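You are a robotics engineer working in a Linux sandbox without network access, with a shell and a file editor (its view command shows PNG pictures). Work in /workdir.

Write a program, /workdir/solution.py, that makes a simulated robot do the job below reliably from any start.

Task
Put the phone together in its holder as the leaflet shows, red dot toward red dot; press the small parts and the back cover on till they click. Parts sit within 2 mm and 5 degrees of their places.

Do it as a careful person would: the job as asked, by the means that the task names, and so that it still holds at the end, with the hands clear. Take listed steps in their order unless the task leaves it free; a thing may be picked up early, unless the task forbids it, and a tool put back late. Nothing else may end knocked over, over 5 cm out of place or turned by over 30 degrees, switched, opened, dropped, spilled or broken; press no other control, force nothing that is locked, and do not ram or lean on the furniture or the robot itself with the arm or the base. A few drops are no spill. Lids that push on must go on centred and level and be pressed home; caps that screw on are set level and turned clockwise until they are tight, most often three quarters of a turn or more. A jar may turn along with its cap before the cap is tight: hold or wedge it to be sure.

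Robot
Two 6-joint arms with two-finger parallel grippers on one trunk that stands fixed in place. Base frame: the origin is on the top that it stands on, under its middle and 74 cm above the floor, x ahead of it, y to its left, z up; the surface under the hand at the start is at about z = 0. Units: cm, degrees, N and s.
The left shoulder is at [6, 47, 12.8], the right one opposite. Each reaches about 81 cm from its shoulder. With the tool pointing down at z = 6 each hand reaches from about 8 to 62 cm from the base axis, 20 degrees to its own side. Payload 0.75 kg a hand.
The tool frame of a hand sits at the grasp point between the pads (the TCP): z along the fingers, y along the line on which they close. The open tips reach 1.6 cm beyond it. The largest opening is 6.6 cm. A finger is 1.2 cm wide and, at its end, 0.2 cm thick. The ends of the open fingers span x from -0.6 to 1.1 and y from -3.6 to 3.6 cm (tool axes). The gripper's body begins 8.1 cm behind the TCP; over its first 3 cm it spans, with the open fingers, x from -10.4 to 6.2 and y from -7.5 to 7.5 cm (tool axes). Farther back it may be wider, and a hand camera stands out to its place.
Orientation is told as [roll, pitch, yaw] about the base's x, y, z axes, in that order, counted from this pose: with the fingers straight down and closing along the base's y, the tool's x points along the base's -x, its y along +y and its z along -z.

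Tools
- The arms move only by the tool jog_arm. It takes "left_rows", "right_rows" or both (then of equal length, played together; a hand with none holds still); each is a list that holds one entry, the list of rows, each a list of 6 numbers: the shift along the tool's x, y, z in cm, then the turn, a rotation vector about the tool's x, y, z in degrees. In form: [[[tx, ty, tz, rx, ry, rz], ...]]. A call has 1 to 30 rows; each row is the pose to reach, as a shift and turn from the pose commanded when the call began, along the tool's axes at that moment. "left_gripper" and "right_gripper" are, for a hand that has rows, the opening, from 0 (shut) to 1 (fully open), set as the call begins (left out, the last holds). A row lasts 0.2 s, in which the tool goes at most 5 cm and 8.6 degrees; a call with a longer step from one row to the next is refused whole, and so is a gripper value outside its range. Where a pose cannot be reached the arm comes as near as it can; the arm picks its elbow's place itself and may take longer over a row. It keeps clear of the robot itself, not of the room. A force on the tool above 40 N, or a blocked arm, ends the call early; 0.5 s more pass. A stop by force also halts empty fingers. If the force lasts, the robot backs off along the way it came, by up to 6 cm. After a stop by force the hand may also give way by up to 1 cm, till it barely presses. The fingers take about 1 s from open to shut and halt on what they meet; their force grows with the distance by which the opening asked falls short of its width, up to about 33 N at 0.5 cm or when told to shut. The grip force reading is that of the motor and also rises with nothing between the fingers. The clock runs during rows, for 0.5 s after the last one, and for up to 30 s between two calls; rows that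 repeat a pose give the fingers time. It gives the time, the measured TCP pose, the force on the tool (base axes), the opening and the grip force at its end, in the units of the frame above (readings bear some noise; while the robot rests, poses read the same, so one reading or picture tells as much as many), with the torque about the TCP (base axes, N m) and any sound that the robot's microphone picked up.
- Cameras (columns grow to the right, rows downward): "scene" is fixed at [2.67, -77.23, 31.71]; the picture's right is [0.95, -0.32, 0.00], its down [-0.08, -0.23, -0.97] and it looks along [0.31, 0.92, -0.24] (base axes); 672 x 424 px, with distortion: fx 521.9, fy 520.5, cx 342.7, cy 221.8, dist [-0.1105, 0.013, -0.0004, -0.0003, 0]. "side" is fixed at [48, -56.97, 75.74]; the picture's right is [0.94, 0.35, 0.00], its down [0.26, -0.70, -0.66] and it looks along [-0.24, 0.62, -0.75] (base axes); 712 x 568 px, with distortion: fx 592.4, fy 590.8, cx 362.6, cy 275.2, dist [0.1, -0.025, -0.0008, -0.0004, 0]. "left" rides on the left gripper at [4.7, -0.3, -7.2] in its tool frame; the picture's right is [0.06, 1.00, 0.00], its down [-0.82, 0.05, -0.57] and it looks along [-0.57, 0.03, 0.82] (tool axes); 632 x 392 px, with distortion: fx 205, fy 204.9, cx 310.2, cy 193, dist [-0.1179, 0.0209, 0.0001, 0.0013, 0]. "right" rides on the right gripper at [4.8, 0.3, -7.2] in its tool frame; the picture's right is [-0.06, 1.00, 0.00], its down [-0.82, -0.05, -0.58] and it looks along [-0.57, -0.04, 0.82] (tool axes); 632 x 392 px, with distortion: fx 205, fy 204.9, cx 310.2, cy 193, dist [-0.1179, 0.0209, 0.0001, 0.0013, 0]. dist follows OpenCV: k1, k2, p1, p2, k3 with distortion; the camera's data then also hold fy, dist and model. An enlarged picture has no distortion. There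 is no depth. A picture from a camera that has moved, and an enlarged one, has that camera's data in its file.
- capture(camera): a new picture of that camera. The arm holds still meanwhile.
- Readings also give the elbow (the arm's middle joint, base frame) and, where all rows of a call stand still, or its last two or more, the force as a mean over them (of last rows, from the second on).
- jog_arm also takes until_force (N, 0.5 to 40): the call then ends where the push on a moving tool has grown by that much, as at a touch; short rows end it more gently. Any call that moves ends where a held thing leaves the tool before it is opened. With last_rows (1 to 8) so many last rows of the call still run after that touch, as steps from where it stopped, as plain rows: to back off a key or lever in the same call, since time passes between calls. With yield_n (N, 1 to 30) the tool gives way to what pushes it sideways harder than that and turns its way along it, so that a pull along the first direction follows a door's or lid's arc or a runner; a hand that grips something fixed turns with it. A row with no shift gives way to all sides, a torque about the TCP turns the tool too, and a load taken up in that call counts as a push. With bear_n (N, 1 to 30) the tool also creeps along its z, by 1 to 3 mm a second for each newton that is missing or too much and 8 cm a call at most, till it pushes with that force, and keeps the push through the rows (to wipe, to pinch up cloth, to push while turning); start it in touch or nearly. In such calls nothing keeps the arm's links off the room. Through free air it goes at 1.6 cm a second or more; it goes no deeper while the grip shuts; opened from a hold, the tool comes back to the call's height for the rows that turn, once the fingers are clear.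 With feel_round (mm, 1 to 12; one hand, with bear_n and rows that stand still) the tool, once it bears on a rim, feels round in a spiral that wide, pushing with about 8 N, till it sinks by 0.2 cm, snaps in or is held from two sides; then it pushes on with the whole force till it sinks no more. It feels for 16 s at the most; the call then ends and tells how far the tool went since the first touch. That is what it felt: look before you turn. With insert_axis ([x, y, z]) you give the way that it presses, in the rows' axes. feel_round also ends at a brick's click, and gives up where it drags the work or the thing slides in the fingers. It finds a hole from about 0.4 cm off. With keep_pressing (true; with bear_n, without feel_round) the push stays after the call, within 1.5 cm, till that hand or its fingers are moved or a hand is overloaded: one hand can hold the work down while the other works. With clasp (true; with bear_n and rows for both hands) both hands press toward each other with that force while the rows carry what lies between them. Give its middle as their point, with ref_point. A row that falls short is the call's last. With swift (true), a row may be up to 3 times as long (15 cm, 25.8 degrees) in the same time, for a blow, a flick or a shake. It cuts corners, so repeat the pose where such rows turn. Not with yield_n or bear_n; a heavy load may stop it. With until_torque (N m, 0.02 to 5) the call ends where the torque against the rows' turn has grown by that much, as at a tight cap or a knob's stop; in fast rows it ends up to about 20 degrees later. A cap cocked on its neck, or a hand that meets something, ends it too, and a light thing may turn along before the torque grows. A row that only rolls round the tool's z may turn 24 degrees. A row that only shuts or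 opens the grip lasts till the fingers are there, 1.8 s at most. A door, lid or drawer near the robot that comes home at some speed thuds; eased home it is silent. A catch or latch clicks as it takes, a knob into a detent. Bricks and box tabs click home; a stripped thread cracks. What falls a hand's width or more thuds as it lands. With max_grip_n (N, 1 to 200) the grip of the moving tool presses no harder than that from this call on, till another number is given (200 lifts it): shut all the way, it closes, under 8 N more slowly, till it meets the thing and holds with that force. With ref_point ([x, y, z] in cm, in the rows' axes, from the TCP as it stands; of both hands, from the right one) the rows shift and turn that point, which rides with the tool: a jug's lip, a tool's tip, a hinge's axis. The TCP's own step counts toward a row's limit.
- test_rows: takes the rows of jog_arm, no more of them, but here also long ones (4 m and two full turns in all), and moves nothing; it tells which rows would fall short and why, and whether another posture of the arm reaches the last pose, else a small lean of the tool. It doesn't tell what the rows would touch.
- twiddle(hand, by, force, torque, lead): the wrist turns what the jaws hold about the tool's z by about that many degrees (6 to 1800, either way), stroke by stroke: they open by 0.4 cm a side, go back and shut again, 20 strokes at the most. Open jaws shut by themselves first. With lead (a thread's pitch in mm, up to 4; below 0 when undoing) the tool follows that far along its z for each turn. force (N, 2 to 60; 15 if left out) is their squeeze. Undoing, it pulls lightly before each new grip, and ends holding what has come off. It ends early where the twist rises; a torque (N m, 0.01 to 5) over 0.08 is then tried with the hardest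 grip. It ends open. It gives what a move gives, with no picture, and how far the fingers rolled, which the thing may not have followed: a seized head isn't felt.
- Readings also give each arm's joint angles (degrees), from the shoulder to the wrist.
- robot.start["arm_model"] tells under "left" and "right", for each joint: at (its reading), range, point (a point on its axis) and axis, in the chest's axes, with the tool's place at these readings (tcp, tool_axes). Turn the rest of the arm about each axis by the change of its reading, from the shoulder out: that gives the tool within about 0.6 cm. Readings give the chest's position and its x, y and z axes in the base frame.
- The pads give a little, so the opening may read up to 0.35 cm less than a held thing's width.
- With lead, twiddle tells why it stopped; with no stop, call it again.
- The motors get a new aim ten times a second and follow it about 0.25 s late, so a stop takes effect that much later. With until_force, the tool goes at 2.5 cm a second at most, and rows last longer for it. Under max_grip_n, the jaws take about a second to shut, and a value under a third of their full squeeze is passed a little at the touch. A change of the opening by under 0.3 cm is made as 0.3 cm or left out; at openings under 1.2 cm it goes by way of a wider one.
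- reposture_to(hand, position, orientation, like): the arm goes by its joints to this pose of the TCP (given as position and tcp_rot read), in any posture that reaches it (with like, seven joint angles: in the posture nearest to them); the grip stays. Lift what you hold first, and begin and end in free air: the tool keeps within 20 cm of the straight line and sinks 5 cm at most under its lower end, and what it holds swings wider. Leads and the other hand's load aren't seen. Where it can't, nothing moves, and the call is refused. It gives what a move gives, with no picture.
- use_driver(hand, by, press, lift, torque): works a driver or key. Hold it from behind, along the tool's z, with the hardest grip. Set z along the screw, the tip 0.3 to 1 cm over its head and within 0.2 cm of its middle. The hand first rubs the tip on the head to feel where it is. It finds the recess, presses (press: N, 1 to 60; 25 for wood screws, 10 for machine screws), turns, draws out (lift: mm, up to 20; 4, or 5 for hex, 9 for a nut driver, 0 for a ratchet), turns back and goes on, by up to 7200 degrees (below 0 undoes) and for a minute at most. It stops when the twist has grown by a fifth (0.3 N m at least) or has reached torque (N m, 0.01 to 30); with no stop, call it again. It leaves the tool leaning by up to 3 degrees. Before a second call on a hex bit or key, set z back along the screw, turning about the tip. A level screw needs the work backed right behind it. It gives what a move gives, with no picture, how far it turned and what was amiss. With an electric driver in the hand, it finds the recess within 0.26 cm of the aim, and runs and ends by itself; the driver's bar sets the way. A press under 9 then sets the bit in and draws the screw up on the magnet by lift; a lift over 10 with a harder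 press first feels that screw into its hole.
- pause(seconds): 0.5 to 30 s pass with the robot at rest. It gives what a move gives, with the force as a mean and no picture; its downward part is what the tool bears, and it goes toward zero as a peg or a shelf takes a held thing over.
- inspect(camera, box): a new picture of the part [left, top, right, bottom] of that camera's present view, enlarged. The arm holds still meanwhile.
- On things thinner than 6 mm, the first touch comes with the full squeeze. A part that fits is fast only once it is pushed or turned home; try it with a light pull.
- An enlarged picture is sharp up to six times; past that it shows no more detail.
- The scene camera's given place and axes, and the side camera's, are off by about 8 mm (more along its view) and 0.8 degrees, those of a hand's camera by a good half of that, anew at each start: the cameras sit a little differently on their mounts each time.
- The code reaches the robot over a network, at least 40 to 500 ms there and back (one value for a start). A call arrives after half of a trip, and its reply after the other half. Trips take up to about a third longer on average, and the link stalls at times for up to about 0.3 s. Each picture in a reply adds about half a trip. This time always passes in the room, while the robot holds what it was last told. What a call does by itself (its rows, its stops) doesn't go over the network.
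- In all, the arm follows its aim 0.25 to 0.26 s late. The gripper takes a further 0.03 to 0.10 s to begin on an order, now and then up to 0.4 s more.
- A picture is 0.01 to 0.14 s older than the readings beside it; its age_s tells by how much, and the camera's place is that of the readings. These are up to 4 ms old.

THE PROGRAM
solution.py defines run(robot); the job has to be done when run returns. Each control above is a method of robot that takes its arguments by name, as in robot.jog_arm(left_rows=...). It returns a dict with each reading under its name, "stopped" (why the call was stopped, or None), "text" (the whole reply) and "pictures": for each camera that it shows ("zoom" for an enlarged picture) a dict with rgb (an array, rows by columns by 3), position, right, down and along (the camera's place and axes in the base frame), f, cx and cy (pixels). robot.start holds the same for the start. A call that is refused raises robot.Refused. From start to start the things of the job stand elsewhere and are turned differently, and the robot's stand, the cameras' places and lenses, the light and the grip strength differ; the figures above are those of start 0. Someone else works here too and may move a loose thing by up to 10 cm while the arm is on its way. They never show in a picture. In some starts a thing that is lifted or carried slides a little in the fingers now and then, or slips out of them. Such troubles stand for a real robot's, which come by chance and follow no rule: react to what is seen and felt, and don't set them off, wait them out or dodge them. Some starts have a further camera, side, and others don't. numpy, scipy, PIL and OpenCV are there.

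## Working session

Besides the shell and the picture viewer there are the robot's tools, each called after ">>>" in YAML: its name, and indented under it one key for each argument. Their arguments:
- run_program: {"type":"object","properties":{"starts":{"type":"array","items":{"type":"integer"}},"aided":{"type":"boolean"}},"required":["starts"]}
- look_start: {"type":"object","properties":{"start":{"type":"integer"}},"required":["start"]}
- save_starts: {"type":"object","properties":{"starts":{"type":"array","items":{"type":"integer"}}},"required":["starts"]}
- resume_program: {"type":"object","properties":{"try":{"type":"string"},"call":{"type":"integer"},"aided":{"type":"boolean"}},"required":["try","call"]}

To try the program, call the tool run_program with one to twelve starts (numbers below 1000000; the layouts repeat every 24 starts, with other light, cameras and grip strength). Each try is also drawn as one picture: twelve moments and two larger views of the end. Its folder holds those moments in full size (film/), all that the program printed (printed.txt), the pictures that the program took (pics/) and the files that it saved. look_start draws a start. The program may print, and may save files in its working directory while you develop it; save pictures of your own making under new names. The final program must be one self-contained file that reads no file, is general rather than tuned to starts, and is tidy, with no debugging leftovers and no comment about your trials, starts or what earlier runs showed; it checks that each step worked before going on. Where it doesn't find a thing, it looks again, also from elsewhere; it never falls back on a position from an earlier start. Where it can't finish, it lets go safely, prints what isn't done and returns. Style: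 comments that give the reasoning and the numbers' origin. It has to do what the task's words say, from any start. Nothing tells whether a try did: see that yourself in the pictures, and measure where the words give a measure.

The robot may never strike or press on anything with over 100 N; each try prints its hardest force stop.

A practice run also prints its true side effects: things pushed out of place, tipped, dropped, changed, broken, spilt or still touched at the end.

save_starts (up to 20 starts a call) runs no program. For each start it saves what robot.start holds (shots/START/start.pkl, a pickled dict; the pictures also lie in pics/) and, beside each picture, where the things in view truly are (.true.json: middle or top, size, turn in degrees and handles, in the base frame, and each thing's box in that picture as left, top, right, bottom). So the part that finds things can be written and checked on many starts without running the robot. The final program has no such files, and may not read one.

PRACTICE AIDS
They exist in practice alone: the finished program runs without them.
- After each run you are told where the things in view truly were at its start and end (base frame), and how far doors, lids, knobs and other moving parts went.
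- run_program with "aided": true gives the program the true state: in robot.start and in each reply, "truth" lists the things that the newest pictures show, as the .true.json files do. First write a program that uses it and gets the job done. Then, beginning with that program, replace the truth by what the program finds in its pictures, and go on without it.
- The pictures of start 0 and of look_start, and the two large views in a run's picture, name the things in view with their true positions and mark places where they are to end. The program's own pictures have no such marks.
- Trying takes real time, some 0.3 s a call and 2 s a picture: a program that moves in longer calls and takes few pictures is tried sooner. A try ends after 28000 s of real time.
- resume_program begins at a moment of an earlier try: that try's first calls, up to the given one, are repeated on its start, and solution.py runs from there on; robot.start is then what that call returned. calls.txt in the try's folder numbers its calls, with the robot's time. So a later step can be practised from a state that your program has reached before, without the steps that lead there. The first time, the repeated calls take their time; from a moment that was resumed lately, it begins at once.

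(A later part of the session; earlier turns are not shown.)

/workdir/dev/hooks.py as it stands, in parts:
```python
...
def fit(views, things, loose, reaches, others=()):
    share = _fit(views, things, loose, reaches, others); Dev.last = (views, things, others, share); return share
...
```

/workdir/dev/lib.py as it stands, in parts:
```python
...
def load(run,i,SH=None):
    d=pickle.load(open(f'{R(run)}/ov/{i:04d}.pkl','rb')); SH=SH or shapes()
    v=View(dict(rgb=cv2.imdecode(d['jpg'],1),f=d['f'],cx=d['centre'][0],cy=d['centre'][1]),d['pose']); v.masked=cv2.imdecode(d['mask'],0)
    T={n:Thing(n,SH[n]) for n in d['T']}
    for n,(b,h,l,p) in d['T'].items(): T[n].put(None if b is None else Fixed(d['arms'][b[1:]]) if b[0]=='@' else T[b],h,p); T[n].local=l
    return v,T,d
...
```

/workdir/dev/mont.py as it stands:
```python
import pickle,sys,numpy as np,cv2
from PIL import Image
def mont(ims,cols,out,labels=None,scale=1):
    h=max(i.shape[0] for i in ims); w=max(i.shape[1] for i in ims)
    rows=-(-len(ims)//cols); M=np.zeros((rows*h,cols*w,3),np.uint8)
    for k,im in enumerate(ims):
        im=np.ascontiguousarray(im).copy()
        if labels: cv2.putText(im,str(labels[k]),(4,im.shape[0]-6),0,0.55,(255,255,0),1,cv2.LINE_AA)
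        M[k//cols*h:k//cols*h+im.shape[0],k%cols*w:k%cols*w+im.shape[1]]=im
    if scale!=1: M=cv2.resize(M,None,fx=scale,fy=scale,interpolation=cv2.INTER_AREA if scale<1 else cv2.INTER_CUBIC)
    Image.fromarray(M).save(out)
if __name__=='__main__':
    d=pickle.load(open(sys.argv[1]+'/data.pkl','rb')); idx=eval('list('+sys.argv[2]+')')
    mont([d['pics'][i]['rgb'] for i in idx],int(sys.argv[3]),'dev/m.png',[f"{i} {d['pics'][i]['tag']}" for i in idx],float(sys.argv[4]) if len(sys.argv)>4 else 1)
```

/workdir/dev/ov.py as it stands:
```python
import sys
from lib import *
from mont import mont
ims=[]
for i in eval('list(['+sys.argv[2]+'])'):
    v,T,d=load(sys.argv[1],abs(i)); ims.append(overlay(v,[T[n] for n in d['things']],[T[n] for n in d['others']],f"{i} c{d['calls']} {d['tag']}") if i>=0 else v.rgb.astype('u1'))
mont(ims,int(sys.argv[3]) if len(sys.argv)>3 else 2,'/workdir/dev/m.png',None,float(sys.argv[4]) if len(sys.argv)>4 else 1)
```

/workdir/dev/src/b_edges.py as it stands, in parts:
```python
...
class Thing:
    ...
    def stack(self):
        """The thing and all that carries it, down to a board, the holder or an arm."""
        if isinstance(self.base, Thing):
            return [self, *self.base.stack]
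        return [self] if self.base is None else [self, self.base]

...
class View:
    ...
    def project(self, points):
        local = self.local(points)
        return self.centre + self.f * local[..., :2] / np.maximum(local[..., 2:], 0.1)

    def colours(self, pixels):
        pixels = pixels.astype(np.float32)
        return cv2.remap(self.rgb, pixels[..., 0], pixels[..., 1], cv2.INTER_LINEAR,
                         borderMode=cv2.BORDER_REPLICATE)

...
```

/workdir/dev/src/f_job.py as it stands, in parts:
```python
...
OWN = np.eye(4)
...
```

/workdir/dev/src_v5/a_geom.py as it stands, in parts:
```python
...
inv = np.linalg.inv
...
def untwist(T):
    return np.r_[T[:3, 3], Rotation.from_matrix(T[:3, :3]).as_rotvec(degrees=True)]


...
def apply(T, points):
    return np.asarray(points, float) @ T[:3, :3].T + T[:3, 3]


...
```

```bash
cd /workdir/dev; grep -E "  f |REPLY|nominal|checkpoint" ../runs/088_start0/log.txt | cut -c1-200 | tail -80
```

```text
[332 546s] == checkpoint 332 in hand cpu 1
[384 607s] nominal [-1.1   0.27  0.66  0.    0.   -0.21] 8.104176361272843
[385 609s]   f 1 0 0 [-0.01 -0.02  0.09 -0.1  -0.06  0.21] [-0.4, -1.3, 0.7] None [ 0.01 -0.   -0.15]
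[386 611s]   f 2 0 0 [ 0.07 -0.08  0.05 -0.19 -0.26  0.23] [-0.5, -1.9, 4.6] None [ 0.07  0.05 -0.31]
[389 614s]   f 3 0 0 [ 0.05 -0.04  0.06 -0.21 -0.19  0.03] [-1.7, -4.7, 3.8] None [ 0.1   0.08 -0.34]
[390 615s]   f 4 0 0 [ 0.05 -0.04  0.06 -0.21 -0.19  0.03] [-0.9, -3.7, 6.4] None [ 0.13  0.12 -0.36]
[391 617s]   f 5 0 0 [ 0.03 -0.01  0.08 -0.41 -0.49  0.07] [-1.5, -1.6, 7.4] None [ 0.13  0.14 -0.42]
[394 620s]   f 6 0 0 [ 0.01 -0.03  0.06 -0.32 -0.2   0.1 ] [-1.3, -1.0, 8.7] None [ 0.15  0.15 -0.5 ]
[395 622s]   f 6 0 0 [-0.04 -0.01  0.06 -0.32 -0.2   0.1 ] [-0.1, -0.4, 10.3] None [ 0.16  0.12 -0.58]
[396 623s]   f 7 0 0 [-0.04 -0.03  0.06 -0.32 -0.1   0.1 ] [-2.4, -4.8, 6.6] None [ 0.18  0.1  -0.65]
[399 626s]   f 7 0 0 [ 0.   -0.03  0.05 -0.34 -0.17  0.06] [-1.1, -4.2, 7.3] None [ 0.2  0.1 -0.7]
[400 628s]   f 8 0 0 [-0.01 -0.02  0.04 -0.34 -0.17  0.06] [1.2, 2.0, 12.5] None [ 0.22  0.09 -0.75]
[401 629s]   f 8 0 0 [-0.02 -0.02  0.03 -0.34 -0.17  0.06] [0.8, 1.8, 11.8] None [ 0.23  0.08 -0.79]
[404 632s]   f 10 0 0 [-0.04 -0.05 -0.04 -0.12  0.34 -0.  ] [2.6, 4.9, 12.9] None [ 0.26  0.05 -0.78]
[405 634s]   f 10 0 0 [-0.04 -0.05 -0.04 -0.12  0.34 -0.1 ] [-1.6, -1.3, 11.4] None [ 0.3   0.03 -0.7 ]
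[406 635s]   f 13 0 0 [-0.03 -0.04 -0.04 -0.21  0.14  0.01] [1.2, 5.9, 15.5] None [ 0.32  0.01 -0.71]
[409 638s]   f 13 0 0 [-0.04 -0.04 -0.04 -0.23  0.26  0.  ] [1.6, 5.3, 14.7] None [ 0.36 -0.02 -0.71]
[410 640s]   f 16 0 0 [-0.03 -0.04 -0.05 -0.23  0.26  0.1 ] [-1.5, -1.7, 15.6] None [ 0.39 -0.04 -0.77]
[411 641s]   f 16 0 0 [-0.01 -0.06 -0.05 -0.33  0.16  0.12] [-1.0, -0.8, 15.5] None [ 0.43 -0.04 -0.86]
[414 644s]   f 20 0 0 [-0.04 -0.05 -0.04 -0.33  0.37  0.  ] [0.4, 1.9, 22.6] None [ 0.47 -0.07 -0.86]
[415 646s]   f 20 0 0 [-0.04 -0.05 -0.04 -0.33  0.37  0.  ] [0.3, 2.4, 22.4] None [ 0.5  -0.09 -0.86]
[416 647s]   f 3 0.08 0 [-0.02 -0.03 -0.01 -0.14  0.27 -0.15] [-0.4, -0.2, 5.2] None [ 0.52 -0.17 -0.75]
[419 650s]   f 3 0.08 0 [-0.02 -0.02 -0.03 -0.15  0.18 -0.07] [-0.6, -0.2, 5.6] None [ 0.54 -0.24 -0.7 ]
[420 652s]   f 6 0.08 0 [-0.04 -0.   -0.05 -0.15  0.48 -0.16] [1.2, 6.4, 10.8] None [ 0.55 -0.32 -0.58]
[421 653s]   f 6 0.08 0 [ 0.   -0.01 -0.06 -0.15  0.68  0.05] [0.4, 3.8, 7.9] None [ 0.56 -0.38 -0.6 ]
[424 656s]   f 10 0.08 0 [ 0.02 -0.02 -0.05 -0.07  0.44  0.09] [1.1, 7.1, 10.6] None [ 0.57 -0.42 -0.66]
[425 658s]   f 14 0.08 0 [ 0.02 -0.03 -0.06 -0.07  0.44  0.09] [0.0, 6.9, 15.3] None [ 0.59 -0.46 -0.71]
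[426 660s]   f 3 0 0.08 [ 0.03 -0.03 -0.05 -0.07  0.45 -0.01] [1.6, 7.3, 6.1] None [ 0.67 -0.43 -0.69]
[429 662s]   f 3 0 0.08 [ 0.06 -0.03 -0.02 -0.28  0.33  0.19] [-1.9, 0.5, 2.9] None [ 0.75 -0.38 -0.82]
[430 664s]   f 6 0 0.08 [ 0.05 -0.01 -0.04 -0.18  0.33  0.17] [-2.5, 0.4, 4.9] None [ 0.81 -0.35 -0.93]
[431 666s]   f 6 0 0.08 [ 0.04  0.01 -0.02 -0.18  0.13  0.26] [-3.7, -4.2, 6.3] None [ 0.86 -0.32 -1.11]
[434 668s]   f 10 0 0.08 [ 0.03 -0.   -0.05 -0.28  0.55  0.2 ] [-2.4, -3.5, 11.1] None [ 0.92 -0.29 -1.25]
[435 670s]   f 14 0 0.08 [ 0.01 -0.   -0.05 -0.28  0.55  0.2 ] [0.2, 3.3, 16.8] None [ 0.98 -0.28 -1.38]
[436 672s]   f 3 -0.08 0 [ 0.02  0.04 -0.02 -0.19  0.35  0.07] [-3.9, -4.0, 4.6] None [ 0.95 -0.21 -1.42]
[439 675s]   f 3 -0.08 0 [ 0.02  0.08 -0.03 -0.1   0.29 -0.59] [-2.9, -2.6, 4.0] None [ 0.89 -0.15 -1.  ]
[440 677s]   f 6 -0.08 0 [ 0.    0.08 -0.04 -0.29  0.4  -0.64] [-4.2, -4.1, 7.4] None [ 0.83 -0.09 -0.55]
[441 678s]   f 6 -0.08 0 [-0.01  0.1  -0.04 -0.2   0.39 -0.36] [-3.3, -3.8, 6.6] None [ 0.76 -0.04 -0.29]
[444 681s]   f 10 -0.08 0 [ 0.    0.1  -0.06 -0.38  0.61 -0.28] [-3.3, -5.8, 11.0] None [ 0.68  0.01 -0.08]
[445 683s]   f 14 -0.08 0 [-0.    0.1  -0.07 -0.48  0.41 -0.17] [-3.3, -4.8, 15.4] None [0.61 0.06 0.04]
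[446 684s]   f 3 0 -0.08 [-0.06  0.12 -0.07 -0.48  0.41 -0.07] [-1.6, 0.3, 5.9] None [0.47 0.01 0.09]
[449 687s]   f 3 0 -0.08 [-0.06  0.11 -0.08 -0.4   0.8  -0.27] [1.6, 4.7, 8.2] None [ 0.34 -0.04  0.29]
[450 689s]   f 6 0 -0.08 [-0.06  0.11 -0.08 -0.3   1.   -0.29] [2.2, 4.9, 9.3] None [ 0.2  -0.09  0.51]
[451 690s]   f 6 0 -0.08 [-0.01  0.08 -0.07 -0.21  1.09 -0.11] [0.3, 1.7, 7.1] None [ 0.09 -0.1   0.61]
[454 693s]   f 10 0 -0.08 [-0.02  0.08 -0.08  0.17  0.82  0.03] [3.5, 6.9, 12.6] None [-0.03 -0.12  0.6 ]
[455 695s]   f 14 0 -0.08 [ 0.04  0.05 -0.08  0.17  0.82  0.03] [3.7, 8.3, 14.5] None [-0.12 -0.1   0.6 ]
[456 696s]   f 3 0 0 [ 0.04 -0.11 -0.06 -0.03  0.42 -0.03] [-2.4, -4.2, 2.7] None [-0.04 -0.06  0.63]
[459 699s]   f 3 0 0 [ 0.01 -0.04 -0.05 -0.04  0.43  0.46] [-1.5, -2.7, 3.9] None [-0.01 -0.05  0.32]
[460 701s]   f 6 0 0 [ 0.01 -0.05 -0.05 -0.04  0.43  0.36] [-1.9, -3.8, 5.1] None [ 0.03 -0.05  0.08]
[461 702s]   f 6 0 0 [ 0.01 -0.05 -0.05 -0.04  0.43  0.36] [-1.6, -3.0, 6.0] None [ 0.07 -0.04 -0.16]
[464 705s]   f 10 0 0 [ 0.01 -0.05 -0.1  -0.14  1.    0.33] [-0.6, -1.6, 10.1] None [ 0.1  -0.03 -0.38]
[465 707s]   f 14 0 0 [ 0.01 -0.05 -0.1  -0.24  0.9   0.35] [0.7, 1.2, 15.9] None [ 0.14 -0.02 -0.61]
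```

```bash
cd /workdir/runs; grep -E "fast|REPLY|push|mode" 070_start0/log.txt 071_start0/log.txt 072_start0/log.txt | cut -c1-260; tail -3 071_start0/printed.txt; sed -n '/^def run(robot)/,$p' 077_start0/solution.py | cut -c1-200; grep -E "  f |measure conn" 077_start0/log.txt | cut -c1-140 | awk 'NR%3==0' | head -30
```

```text
070_start0/log.txt:[1058 1702s]      push False from [29.31  7.01  2.91] (0 -5 -15|10) (-1 -7 -14|7) (-1 -6 -16|11) (-1 -7 -16|14) (0 -6 -17|18) (0 -6 -17|18) (0 -6 -18|22) (0 -6 -19|27) (0 -6 -20|30) (0 -6 -20|33) (-3 -3 2|-0)
070_start0/log.txt:[1075 1730s]   fast 3.3 0.01 [2.28 0.28 0.69] [-1.6, -4.5, 22.8] None
071_start0/log.txt:[1048 1689s]   fast 3.3 1.0 [2.59 0.16 0.69] [-3.5, -6.7, 21.9] None
071_start0/log.txt:[1074 1729s]   fast 0 1.0 [-0.6   0.26  0.65] [0.6, -0.2, 28.7] None
071_start0/log.txt:[1094 1759s]   fast -4.0 1.0 [-4.63  0.17  0.64] [1.3, 3.3, 22.5] None
071_start0/log.txt:[1123 1806s]   fast 3.8 1.0 [3.15 0.1  0.61] [1.3, 3.0, 23.3] None
071_start0/log.txt:[1150 1859s]   fast 0 2.5 [-0.78  0.24  0.58] [-5.1, -13.4, 25.2] None
072_start0/log.txt:[1069 1724s]    REPLY jog_arm stopped in row 2 (right hand): the force on the tool passed its limit at 41 N (the readings are from after the stop); the commanded pose is now the measured one ['stops so far: 1, the hardest at 41 N', 'stopped 
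072_start0/log.txt:[1070 1725s]    REPLY jog_arm None ['stops so far: 1, the hardest at 41 N']
072_start0/log.txt:[1070 1725s]      push False from [29.31  6.71  2.91] (2 3 -9|3) (-1 -6 -9|2) (-2 -9 -11|5) (-1 -7 -15|7) (-1 -8 -15|8) (-1 -7 -17|10) (-1 -8 -18|16) (-1 -8 -19|20) (-2 -8 -20|26) (-1 -6 -20|35) (-1 -5 -21|36) (-1 -6 -21|36) (-5 -9 -10|2) (5
072_start0/log.txt:[1071 1726s]    REPLY reposture_to None ['stops so far: 1, the hardest at 41 N']
072_start0/log.txt:[1072 1728s]    REPLY jog_arm None ['stops so far: 1, the hardest at 41 N']
072_start0/log.txt:[1073 1731s]    REPLY jog_arm None ['stops so far: 1, the hardest at 41 N']
072_start0/log.txt:[1074 1732s]    REPLY pause None ['stops so far: 1, the hardest at 41 N']
072_start0/log.txt:[1076 1734s]    REPLY jog_arm None ['stops so far: 1, the hardest at 41 N']
072_start0/log.txt:[1077 1735s]    REPLY reposture_to None ['stops so far: 1, the hardest at 41 N']
072_start0/log.txt:[1078 1736s]    REPLY pause None ['stops so far: 1, the hardest at 41 N']
072_start0/log.txt:[1080 1738s]    REPLY jog_arm None ['stops so far: 1, the hardest at 41 N']
072_start0/log.txt:[1081 1739s]    REPLY pause None ['stops so far: 1, the hardest at 41 N']
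072_start0/log.txt:[1083 1744s]    REPLY jog_arm None ['stops so far: 1, the hardest at 41 N']
072_start0/log.txt:[1084 1745s]    REPLY reposture_to None ['stops so far: 1, the hardest at 41 N']
072_start0/log.txt:[1085 1746s]    REPLY reposture_to None ['stops so far: 1, the hardest at 41 N']
072_start0/log.txt:[1086 1750s]    REPLY pause None ['stops so far: 1, the hardest at 41 N']
072_start0/log.txt:[1087 1750s]    REPLY reposture_to None ['stops so far: 1, the hardest at 41 N']
072_start0/log.txt:[1088 1754s]    REPLY pause None ['stops so far: 1, the hardest at 41 N']
072_start0/log.txt:[1089 1758s]    REPLY pause None ['stops so far: 1, the hardest at 41 N']
072_start0/log.txt:[1090 1762s]    REPLY pause None ['stops so far: 1, the hardest at 41 N']
072_start0/log.txt:[1091 1762s]    REPLY reposture_to None ['stops so far: 1, the hardest at 41 N']
072_start0/log.txt:[1092 1766s]    REPLY pause None ['stops so far: 1, the hardest at 41 N']
072_start0/log.txt:[1093 1773s]    REPLY jog_arm None ['stops so far: 1, the hardest at 41 N']
072_start0/log.txt:[1093 1773s]   mode bear 3.6 [2.18 0.52 0.62] [-6.8, -15.0, 30.7] None
072_start0/log.txt:[1094 1774s]    REPLY reposture_to None ['stops so far: 1, the hardest at 41 N']
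072_start0/log.txt:[1095 1776s]    REPLY jog_arm None ['stops so far: 1, the hardest at 41 N']
072_start0/log.txt:[1096 1778s]    REPLY jog_arm None ['stops so far: 1, the hardest at 41 N']
072_start0/log.txt:[1097 1780s]    REPLY pause None ['stops so far: 1, the hardest at 41 N']
072_start0/log.txt:[1099 1782s]    REPLY jog_arm None ['stops so far: 1, the hardest at 41 N']
072_start0/log.txt:[1100 1782s]    REPLY reposture_to None ['stops so far: 1, the hardest at 41 N']
072_start0/log.txt:[1101 1784s]    REPLY pause None ['stops so far: 1, the hardest at 41 N']
072_start0/log.txt:[1103 1786s]    REPLY jog_arm None ['stops so far: 1, the hardest at 41 N']
072_start0/log.txt:[1104 1787s]    REPLY pause None ['stops so far: 1, the hardest at 41 N']
072_start0/log.txt:[1106 1792s]    REPLY jog_arm None ['stops so far: 1, the hardest at 41 N']
072_start0/log.txt:[1107 1793s]    REPLY reposture_to None ['stops so far: 1, the hardest at 41 N']
072_start0/log.txt:[1108 1796s]    REPLY pause None ['stops so far: 1, the hardest at 41 N']
072_start0/log.txt:[1109 1797s]    REPLY reposture_to None ['stops so far: 1, the hardest at 41 N']
072_start0/log.txt:[1110 1798s]    REPLY reposture_to None ['stops so far: 1, the hardest at 41 N']
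072_start0/log.txt:[1111 1816s]    REPLY jog_arm None ['the right tool went since the first touch: [-0.04, 0.0, -0.05]', 'stops so far: 1, the hardest at 41 N']
072_start0/log.txt:[1111 1816s]   mode feel 3.6 [2.42 0.39 0.68] [-0.9, -3.9, 6.5] None
072_start0/log.txt:[1112 1817s]    REPLY reposture_to None ['stops so far: 1, the hardest at 41 N']
072_start0/log.txt:[1113 1819s]    REPLY jog_arm None ['stops so far: 1, the hardest at 41 N']
072_start0/log.txt:[1114 1821s]    REPLY jog_arm None ['stops so far: 1, the hardest at 41 N']
072_start0/log.txt:[1115 1822s]    REPLY pause None ['stops so far: 1, the hardest at 41 N']
072_start0/log.txt:[1117 1824s]    REPLY jog_arm None ['stops so far: 1, the hardest at 41 N']
072_start0/log.txt:[1118 1825s]    REPLY reposture_to None ['stops so far: 1, the hardest at 41 N']
072_start0/log.txt:[1119 1826s]    REPLY pause None ['stops so far: 1, the hardest at 41 N']
072_start0/log.txt:[1121 1828s]    REPLY jog_arm None ['stops so far: 1, the hardest at 41 N']
072_start0/log.txt:[1122 1830s]    REPLY pause None ['stops so far: 1, the hardest at 41 N']
072_start0/log.txt:[1124 1834s]    REPLY jog_arm None ['stops so far: 1, the hardest at 41 N']
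072_start0/log.txt:[1125 1835s]    REPLY reposture_to None ['stops so far: 1, the hardest at 41 N']
072_start0/log.txt:[1126 1839s]    REPLY pause None ['stops so far: 1, the hardest at 41 N']
072_start0/log.txt:[1127 1840s]    REPLY reposture_to None ['stops so far: 1, the hardest at 41 N']
072_start0/log.txt:[1128 1841s]    REPLY reposture_to None ['stops so far: 1, the hardest at 41 N']
072_start0/log.txt:[1129 1845s]    REPLY pause None ['stops so far: 1, the hardest at 41 N']
072_start0/log.txt:[1130 1862s]    REPLY jog_arm None ['the right tool went since the first touch: [-0.01, -0.09, 0.01]', 'stops so far: 1, the hardest at 41 N']
072_start0/log.txt:[1130 1862s]   mode feel 0 [-1.18  0.35  0.7 ] [-1.9, -4.2, 6.4] None
072_start0/log.txt:[1131 1863s]    REPLY reposture_to None ['stops so far: 1, the hardest at 41 N']
072_start0/log.txt:[1132 1865s]    REPLY jog_arm None ['stops so far: 1, the hardest at 41 N']
072_start0/log.txt:[1133 1868s]    REPLY jog_arm None ['stops so far: 1, the hardest at 41 N']
072_start0/log.txt:[1134 1870s]    REPLY pause None ['stops so far: 1, the hardest at 41 N']
def run(robot):
    job=begin(robot); h=job.holder; F=job.things['frame'].pose; part=job.things['connector strip']; step=STEPS[9]
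    b,a=job.arms['right'],job.arms['left']
    part.put(job.things['frame'],pose(-1.09,0.29,0.73),HOME)
    job.approach(a,h,part.pose@pose(4.06,0,3,0),FULL_OPENING)
    def shots(tag):
        note('shot',tag,record(a.picture(part.corners(0.6)),job.on(h),[],tag),a.pose[:3,3],a.reading('contact_force'))
    for x,lean,yaw,opening in ((4.06,0,0,0),(4.06,-1,0,0),(4.06,1,0,0),(0.8,0,90,6.4),(0,0,0,0)):
        hand=min((pose(x,0,0.038,yaw+f) for f in (0,180)),key=lambda T:abs(a.wound(part.pose@T)))@twist([0,0,0,0,lean,0])
        note('hand',hand[:3,3],a.stretch(part.pose@hand),yaw_of(hand))
        a.travel(pose(z=3)@part.pose@hand,2); a.aim(a.command); job.locate(a,h); a.travel(pose(z=1.2)@part.pose@hand,1); job.look(a,h,part)
        goal=part.pose@hand; a.grip(opening,max_grip_n=15); a.settle(pose(z=0.5)@goal,0.1,0.15); job.look(a,h,part,0.1); a.settle(pose(z=0.1)@goal,0.04,0.06,lane=0.05)
        shots('free'); joints=a.joints; share=-np.degrees(a.chain.forward(joints)[1][2])/100/STIFFNESS
        for f in (0.5,1,2,3,4,5.5,7,10,14,18,24,30,34):
            st=a.play([a.chain.forward(a.lead(joints,f*share))[0]]*4)
            note('  f',f,untwist(inv(F)@a.pose@pose(yaw=-yaw_of(hand))).round(3),a.reading('contact_force'),st)
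            if f in (1,3,7,24): shots('f%.1f'%f)
            if st or job.link.clicks: break
        a.play([a.chain.forward(a.lead(joints,s*f*share))[0] for s in (0.6,0.3,0)])
        a.travel(pose(z=2)@goal,0.7); a.grip(FULL_OPENING); job.measure([job.look(a,h,part)],part,LET_GO)
        if job.link.clicks: break
[1063 1714s]   f 2 [ 2.95  0.3   0.73  0.    0.04 -0.17] [0.9, -2.5, 4.1] None
[1068 1720s]   f 5.5 [ 2.86  0.25  0.7  -0.1   0.24 -0.16] [0.8, -0.8, 9.9] None
[1073 1726s]   f 14 [ 2.87  0.26  0.69  0.    0.24 -0.16] [-0.2, 1.6, 16.5] None
[1078 1732s]   f 30 [ 2.87  0.27  0.65  0.2   0.25 -0.26] [0.9, -1.0, 32.4] None
[1103 1771s]   f 0.5 [ 2.89  0.18  0.84 -0.22 -0.66 -1.23] [-0.3, 0.7, 0.2] None
[1108 1777s]   f 3 [ 2.87  0.18  0.71 -0.22 -0.67 -1.13] [-0.6, 1.2, 4.1] None
[1113 1783s]   f 7 [ 2.88  0.19  0.71 -0.22 -0.66 -1.23] [0.0, 0.3, 10.2] None
[1118 1789s]   f 18 [ 2.87  0.18  0.69 -0.22 -0.56 -1.22] [-1.1, 1.1, 19.3] None
[1123 1795s]   f 34 [ 2.9   0.2   0.63 -0.03 -0.54 -1.52] [0.7, -2.7, 37.7] None
[1149 1837s]   f 1 [ 2.81  0.09  0.86  0.01  1.3  -2.5 ] [-0.3, 1.1, 0.5] None
[1156 1845s]   f 4 [ 2.79  0.06  0.74  0.01  1.3  -2.5 ] [-0.9, 1.6, 3.3] None
[1161 1851s]   f 10 [ 2.81  0.08  0.73  0.01  1.2  -2.5 ] [-0.4, -0.4, 10.1] None
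[1164 1856s]   f 24 [ 2.82  0.07  0.68  0.11  1.3  -2.5 ] [0.0, 0.0, 24.5] None
[1173 1867s]   measure connector strip in frame 29 share 0.98 off [-0.06 -0.02 -0.   -0.    0.33 -2.64] local [-1.15  0.27  0.73]
[1198 1898s]   f 2 [-0.45  0.26  0.78  0.09  0.37 -2.33] [-1.4, 2.2, 3.1] None
[1203 1904s]   f 5.5 [-0.41  0.31  0.74  0.19  0.27 -2.33] [-0.2, -0.2, 7.7] None
[1208 1910s]   f 14 [-0.4   0.27  0.69  0.19  0.27 -2.33] [1.1, -1.6, 16.3] None
[1213 1916s]   f 30 [-0.39  0.24  0.66  0.09  0.27 -2.33] [0.8, -1.7, 30.1] None
[1241 1955s]   f 0.5 [-1.19  0.29  0.88  0.03 -0.22 -3.47] [0.1, 0.3, 0.1] None
[1246 1961s]   f 3 [-1.16  0.24  0.75 -0.07 -0.32 -3.38] [0.7, -1.6, 4.3] None
[1251 1967s]   f 7 [-1.18  0.22  0.73 -0.16 -0.22 -3.37] [-0.5, 0.6, 6.5] None
[1256 1973s]   f 18 [-1.21  0.24  0.69 -0.16 -0.11 -3.46] [0.4, -1.7, 21.5] None
[1261 1979s]   f 34 [-1.22  0.28  0.66  0.13 -0.11 -3.66] [0.6, -1.9, 37.6] None
```

```bash
cd /workdir/runs; grep -vE "trace" 088_start0/log.txt | sed -n '/^\[384 /,/^\[424 /p' | cut -c1-210
```

```text
[384 607s]   measure connector strip in hand 14 share 1.00 off [ 0.01 -0.   -0.   -0.08 -0.2  -0.13] local [-0.28 -0.01 -0.12]
[384 607s]   look right holder 15 share 0.90 shift [-0.08  0.32 -0.1 ] turn [-0.64 -1.78  2.98] z 2.76 | fram 0.99 [ 2  1 -1] | main 0.84 [-1 -4  0] | char 0.59 [ 0 -1  0]
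[384 607s] nominal [-1.1   0.27  0.66  0.    0.   -0.21] 8.104176361272843
[385 609s]   f 1 0 0 [-0.01 -0.02  0.09 -0.1  -0.06  0.21] [-0.4, -1.3, 0.7] None [ 0.01 -0.   -0.15]
[386 611s]   f 2 0 0 [ 0.07 -0.08  0.05 -0.19 -0.26  0.23] [-0.5, -1.9, 4.6] None [ 0.07  0.05 -0.31]
[389 614s]   measure connector strip in hand 16 share 1.00 off [ 0.01 -0.   -0.   -0.09 -0.14 -0.12] local [-0.28 -0.01 -0.12]
[389 614s]   look right holder 17 share 0.86 shift [-0.04  0.31 -0.09] turn [-0.63 -1.77  2.99] z 2.66 | fram 0.97 [ 2  1 -1] | main 0.76 [-1 -5  0] | char 0.69 [ 0 -1  0]
[389 614s]   f 3 0 0 [ 0.05 -0.04  0.06 -0.21 -0.19  0.03] [-1.7, -4.7, 3.8] None [ 0.1   0.08 -0.34]
[390 615s]   f 4 0 0 [ 0.05 -0.04  0.06 -0.21 -0.19  0.03] [-0.9, -3.7, 6.4] None [ 0.13  0.12 -0.36]
[391 617s]   f 5 0 0 [ 0.03 -0.01  0.08 -0.41 -0.49  0.07] [-1.5, -1.6, 7.4] None [ 0.13  0.14 -0.42]
[394 620s]   measure connector strip in hand 18 share 1.00 off [ 0.01 -0.    0.   -0.09 -0.05 -0.14] local [-0.28 -0.01 -0.12]
[394 620s]   look right holder 19 share 0.85 shift [-0.06  0.33 -0.1 ] turn [-0.63 -1.76  3.  ] z 2.66 | fram 0.97 [-1  3 -1] | main 0.76 [-2 -4  1] | char 0.62 [-1  1  1]
[394 620s]   f 6 0 0 [ 0.01 -0.03  0.06 -0.32 -0.2   0.1 ] [-1.3, -1.0, 8.7] None [ 0.15  0.15 -0.5 ]
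[395 622s]   f 6 0 0 [-0.04 -0.01  0.06 -0.32 -0.2   0.1 ] [-0.1, -0.4, 10.3] None [ 0.16  0.12 -0.58]
[396 623s]   f 7 0 0 [-0.04 -0.03  0.06 -0.32 -0.1   0.1 ] [-2.4, -4.8, 6.6] None [ 0.18  0.1  -0.65]
[399 626s]   measure connector strip in hand 20 share 1.00 off [ 0.01 -0.    0.   -0.09 -0.11 -0.07] local [-0.28 -0.01 -0.12]
[399 626s]   look right holder 21 share 0.87 shift [-0.06  0.3  -0.11] turn [-0.64 -1.75  2.99] z 2.65 | fram 0.97 [-3  3 -1] | main 0.78 [-2 -4  1] | char 0.70 [-2  1  1]
[399 626s]   f 7 0 0 [ 0.   -0.03  0.05 -0.34 -0.17  0.06] [-1.1, -4.2, 7.3] None [ 0.2  0.1 -0.7]
[400 628s]   f 8 0 0 [-0.01 -0.02  0.04 -0.34 -0.17  0.06] [1.2, 2.0, 12.5] None [ 0.22  0.09 -0.75]
[401 629s]   f 8 0 0 [-0.02 -0.02  0.03 -0.34 -0.17  0.06] [0.8, 1.8, 11.8] None [ 0.23  0.08 -0.79]
[404 632s]   measure connector strip in hand 22 share 0.99 off [-0.01  0.    0.01  0.04  0.    0.11] local [-0.27 -0.01 -0.13]
[404 632s]   look right holder 23 share 0.93 shift [-0.06  0.28 -0.1 ] turn [-0.66 -1.73  2.99] z 2.55 | fram 0.98 [-4  3  0] | main 0.93 [ 0 -3  1] | char 0.66 [-2  1  1]
[404 632s]   f 10 0 0 [-0.04 -0.05 -0.04 -0.12  0.34 -0.  ] [2.6, 4.9, 12.9] None [ 0.26  0.05 -0.78]
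[405 634s]   f 10 0 0 [-0.04 -0.05 -0.04 -0.12  0.34 -0.1 ] [-1.6, -1.3, 11.4] None [ 0.3   0.03 -0.7 ]
[406 635s]   f 13 0 0 [-0.03 -0.04 -0.04 -0.21  0.14  0.01] [1.2, 5.9, 15.5] None [ 0.32  0.01 -0.71]
[409 638s]   measure connector strip in hand 24 share 0.99 off [-0.01  0.    0.01  0.03  0.12  0.06] local [-0.27 -0.02 -0.13]
[409 638s]   look right holder 25 share 0.92 shift [-0.07  0.28 -0.1 ] turn [-0.66 -1.72  3.  ] z 2.55 | fram 0.99 [-2  4 -1] | main 0.90 [ 0 -3  1] | char 0.62 [-1  1  1]
[409 638s]   f 13 0 0 [-0.04 -0.04 -0.04 -0.23  0.26  0.  ] [1.6, 5.3, 14.7] None [ 0.36 -0.02 -0.71]
[410 640s]   f 16 0 0 [-0.03 -0.04 -0.05 -0.23  0.26  0.1 ] [-1.5, -1.7, 15.6] None [ 0.39 -0.04 -0.77]
[411 641s]   f 16 0 0 [-0.01 -0.06 -0.05 -0.33  0.16  0.12] [-1.0, -0.8, 15.5] None [ 0.43 -0.04 -0.86]
[414 644s]   measure connector strip in hand 26 share 1.00 off [-0.01  0.    0.01  0.04  0.33  0.01] local [-0.26 -0.01 -0.13]
[414 644s]   look right holder 27 share 0.92 shift [-0.07  0.33 -0.1 ] turn [-0.66 -1.71  2.99] z 2.54 | fram 0.97 [2 3 0] | main 0.91 [ 1 -2  1] | char 0.63 [-1  1  1]
[414 644s]   f 20 0 0 [-0.04 -0.05 -0.04 -0.33  0.37  0.  ] [0.4, 1.9, 22.6] None [ 0.47 -0.07 -0.86]
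[415 646s]   f 20 0 0 [-0.04 -0.05 -0.04 -0.33  0.37  0.  ] [0.3, 2.4, 22.4] None [ 0.5  -0.09 -0.86]
[416 647s]   f 3 0.08 0 [-0.02 -0.03 -0.01 -0.14  0.27 -0.15] [-0.4, -0.2, 5.2] None [ 0.52 -0.17 -0.75]
[419 650s]   measure connector strip in hand 28 share 0.99 off [-0.01  0.    0.01  0.04  0.34  0.07] local [-0.26 -0.01 -0.13]
[419 650s]   look right holder 29 share 0.93 shift [-0.06  0.32 -0.11] turn [-0.65 -1.7   2.98] z 2.56 | fram 0.98 [2 3 0] | main 0.92 [ 3 -1  1] | char 0.66 [-1  2  1]
[419 650s]   f 3 0.08 0 [-0.02 -0.02 -0.03 -0.15  0.18 -0.07] [-0.6, -0.2, 5.6] None [ 0.54 -0.24 -0.7 ]
[420 652s]   f 6 0.08 0 [-0.04 -0.   -0.05 -0.15  0.48 -0.16] [1.2, 6.4, 10.8] None [ 0.55 -0.32 -0.58]
[421 653s]   f 6 0.08 0 [ 0.   -0.01 -0.06 -0.15  0.68  0.05] [0.4, 3.8, 7.9] None [ 0.56 -0.38 -0.6 ]
[424 656s]   measure connector strip in hand 30 share 0.99 off [-0.01  0.    0.01  0.03 -0.01  0.1 ] local [-0.26 -0.01 -0.13]
```

```bash
cd /workdir/dev; cat > c1.py <<'EOF'
from lib import *
import sys
run=sys.argv[1]
for i in eval(sys.argv[2]):
    v,T,d=load(run,i)
    if d['tag']!='look': continue
    things=[T[n] for n in d['things']]; h=T['holder']; h.home=h.local
    loose={h:([.1,.1,.1,.3,.3,.3],inv(h.home)@v.pose)}
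    for n in ('frame','main board','charging board'):
        t=T[n]; t.home=t.local; loose[t]=([.1,.1,.1 if n!='frame' else .002,1 if n!='frame' else .01,1 if n!='frame' else .01,1],OWN)
    fit([v],things,loose,(.15,.1,.06,.04,.03,.03,.03))
    print(i,d['calls'],*['| %s %.2f %s'%(n[:4],T[n].share,untwist(T[n].local).round(2)) for n in ('main board','charging board')])
EOF
python3 c1.py 088 "range(8,40)"; python3 ov.py 088 "21,23" 2 1.2
```

```text
9 340 | main 0.92 [ 4.61  0.01  0.24 -0.06 -0.08  0.19] | char 0.25 [-5.69 -0.    0.25 -0.02 -0.01 -0.04]
11 343 | main 0.96 [ 4.61  0.01  0.26 -0.19  0.41  0.2 ] | char 0.50 [-5.7  -0.    0.25 -0.01 -0.01 -0.01]
13 350 | main 0.94 [ 4.59  0.    0.29  0.1  -0.09  0.16] | char 0.56 [-5.69 -0.    0.25  0.02 -0.01 -0.02]
15 384 | main 0.93 [ 4.59 -0.03  0.32  0.24 -0.68  0.08] | char 0.63 [-5.7  -0.01  0.26  0.04 -0.    0.01]
17 389 | main 0.80 [ 4.59 -0.04  0.31  0.51 -0.91  0.01] | char 0.56 [-5.7  -0.    0.26  0.02  0.02 -0.05]
19 394 | main 0.73 [ 4.57 -0.05  0.24  0.01 -0.29 -0.01] | char 0.59 [-5.72  0.01  0.27  0.04  0.01  0.13]
21 399 | main 0.73 [ 4.57 -0.05  0.24 -0.01 -0.25 -0.01] | char 0.66 [-5.73  0.02  0.27  0.04  0.04  0.06]
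23 404 | main 0.95 [ 4.6  -0.03  0.29  0.22  0.12  0.08] | char 0.59 [-5.73  0.03  0.27  0.08  0.03  0.15]
25 409 | main 0.93 [ 4.6  -0.03  0.29  0.18  0.15  0.11] | char 0.57 [-5.72  0.02  0.27  0.07  0.03  0.1 ]
27 414 | main 0.92 [ 4.6  -0.02  0.29  0.19  0.22  0.12] | char 0.60 [-5.72  0.02  0.27  0.06  0.04  0.1 ]
29 419 | main 0.93 [ 4.62 -0.01  0.27  0.11 -0.76  0.06] | char 0.63 [-5.71  0.04  0.27  0.03  0.02  0.11]
31 424 | main 0.95 [ 4.63 -0.01  0.28  0.   -0.83  0.08] | char 0.81 [-5.69  0.04  0.25  0.06  0.01  0.04]
33 429 | main 0.91 [ 4.65 -0.04  0.24  0.16 -0.46  0.1 ] | char 0.61 [-5.68  0.03  0.25  0.06  0.03  0.03]
35 434 | main 0.93 [ 4.64 -0.02  0.29  0.05 -0.83  0.03] | char 0.67 [-5.69  0.04  0.25  0.07  0.02  0.07]
37 439 | main 0.93 [ 4.63  0.03  0.25 -0.1  -0.54 -0.25] | char 0.57 [-5.69  0.03  0.25  0.04  0.02 -0.02]
39 444 | main 0.93 [ 4.61  0.03  0.28 -0.11 -0.26 -0.56] | char 0.53 [-5.7   0.03  0.26  0.03 -0.02 -0.01]
```

View /workdir/dev/m.png

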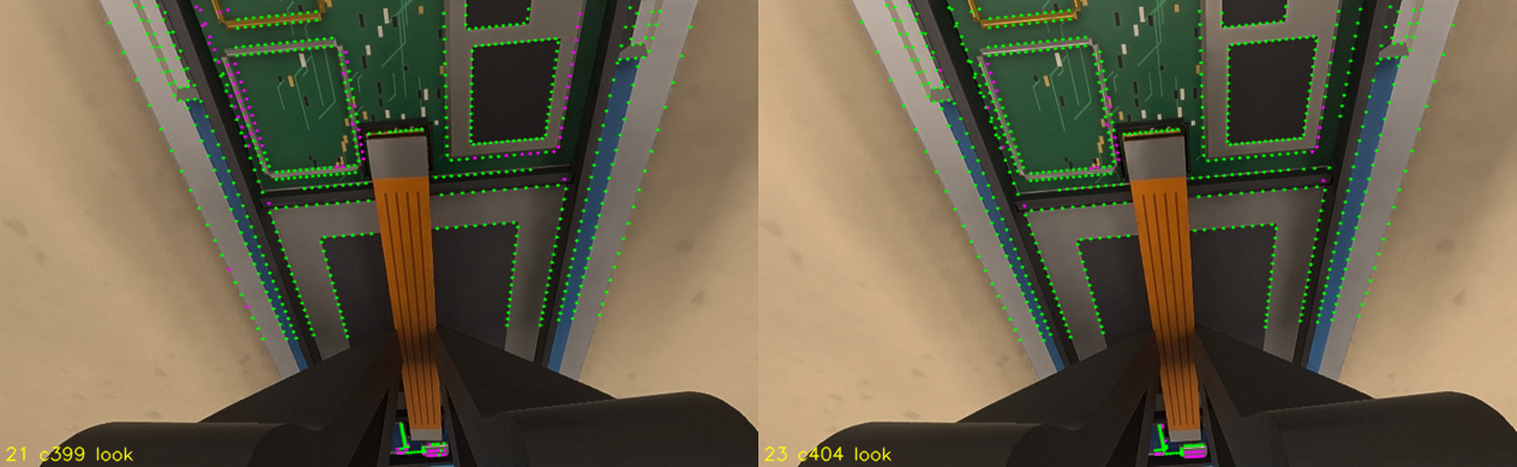

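```bash
cd /workdir/dev; cat > c2.py <<'EOF'
from lib import *
from mont import mont
import sys
ims=[]
for i in eval(sys.argv[2]):
    v,T,d=load(sys.argv[1],i); F=T['frame'].pose
    xs=np.arange(7.0,1.6,-.0125); ys=np.arange(3.4,-3.4,-.0125)
    g=np.stack([*np.meshgrid(xs,ys,indexing='ij'),np.full((len(xs),len(ys)),.33)],-1)
    im=np.clip(v.colours(v.project(apply(F,g)))*1.5,0,255).astype('u1').copy()
    for x in range(2,8): cv2.line(im,(0,int((7-x)/.0125)),(10,int((7-x)/.0125)),(255,255,0))
    cv2.putText(im,f"{i} c{d['calls']}",(4,20),0,.6,(255,255,0),1); ims.append(im)
mont(ims,3,'m.png',None,1)
EOF
python3 c2.py 088 "(11,13,15,17,21,23)"
```

```text
(no output)
```

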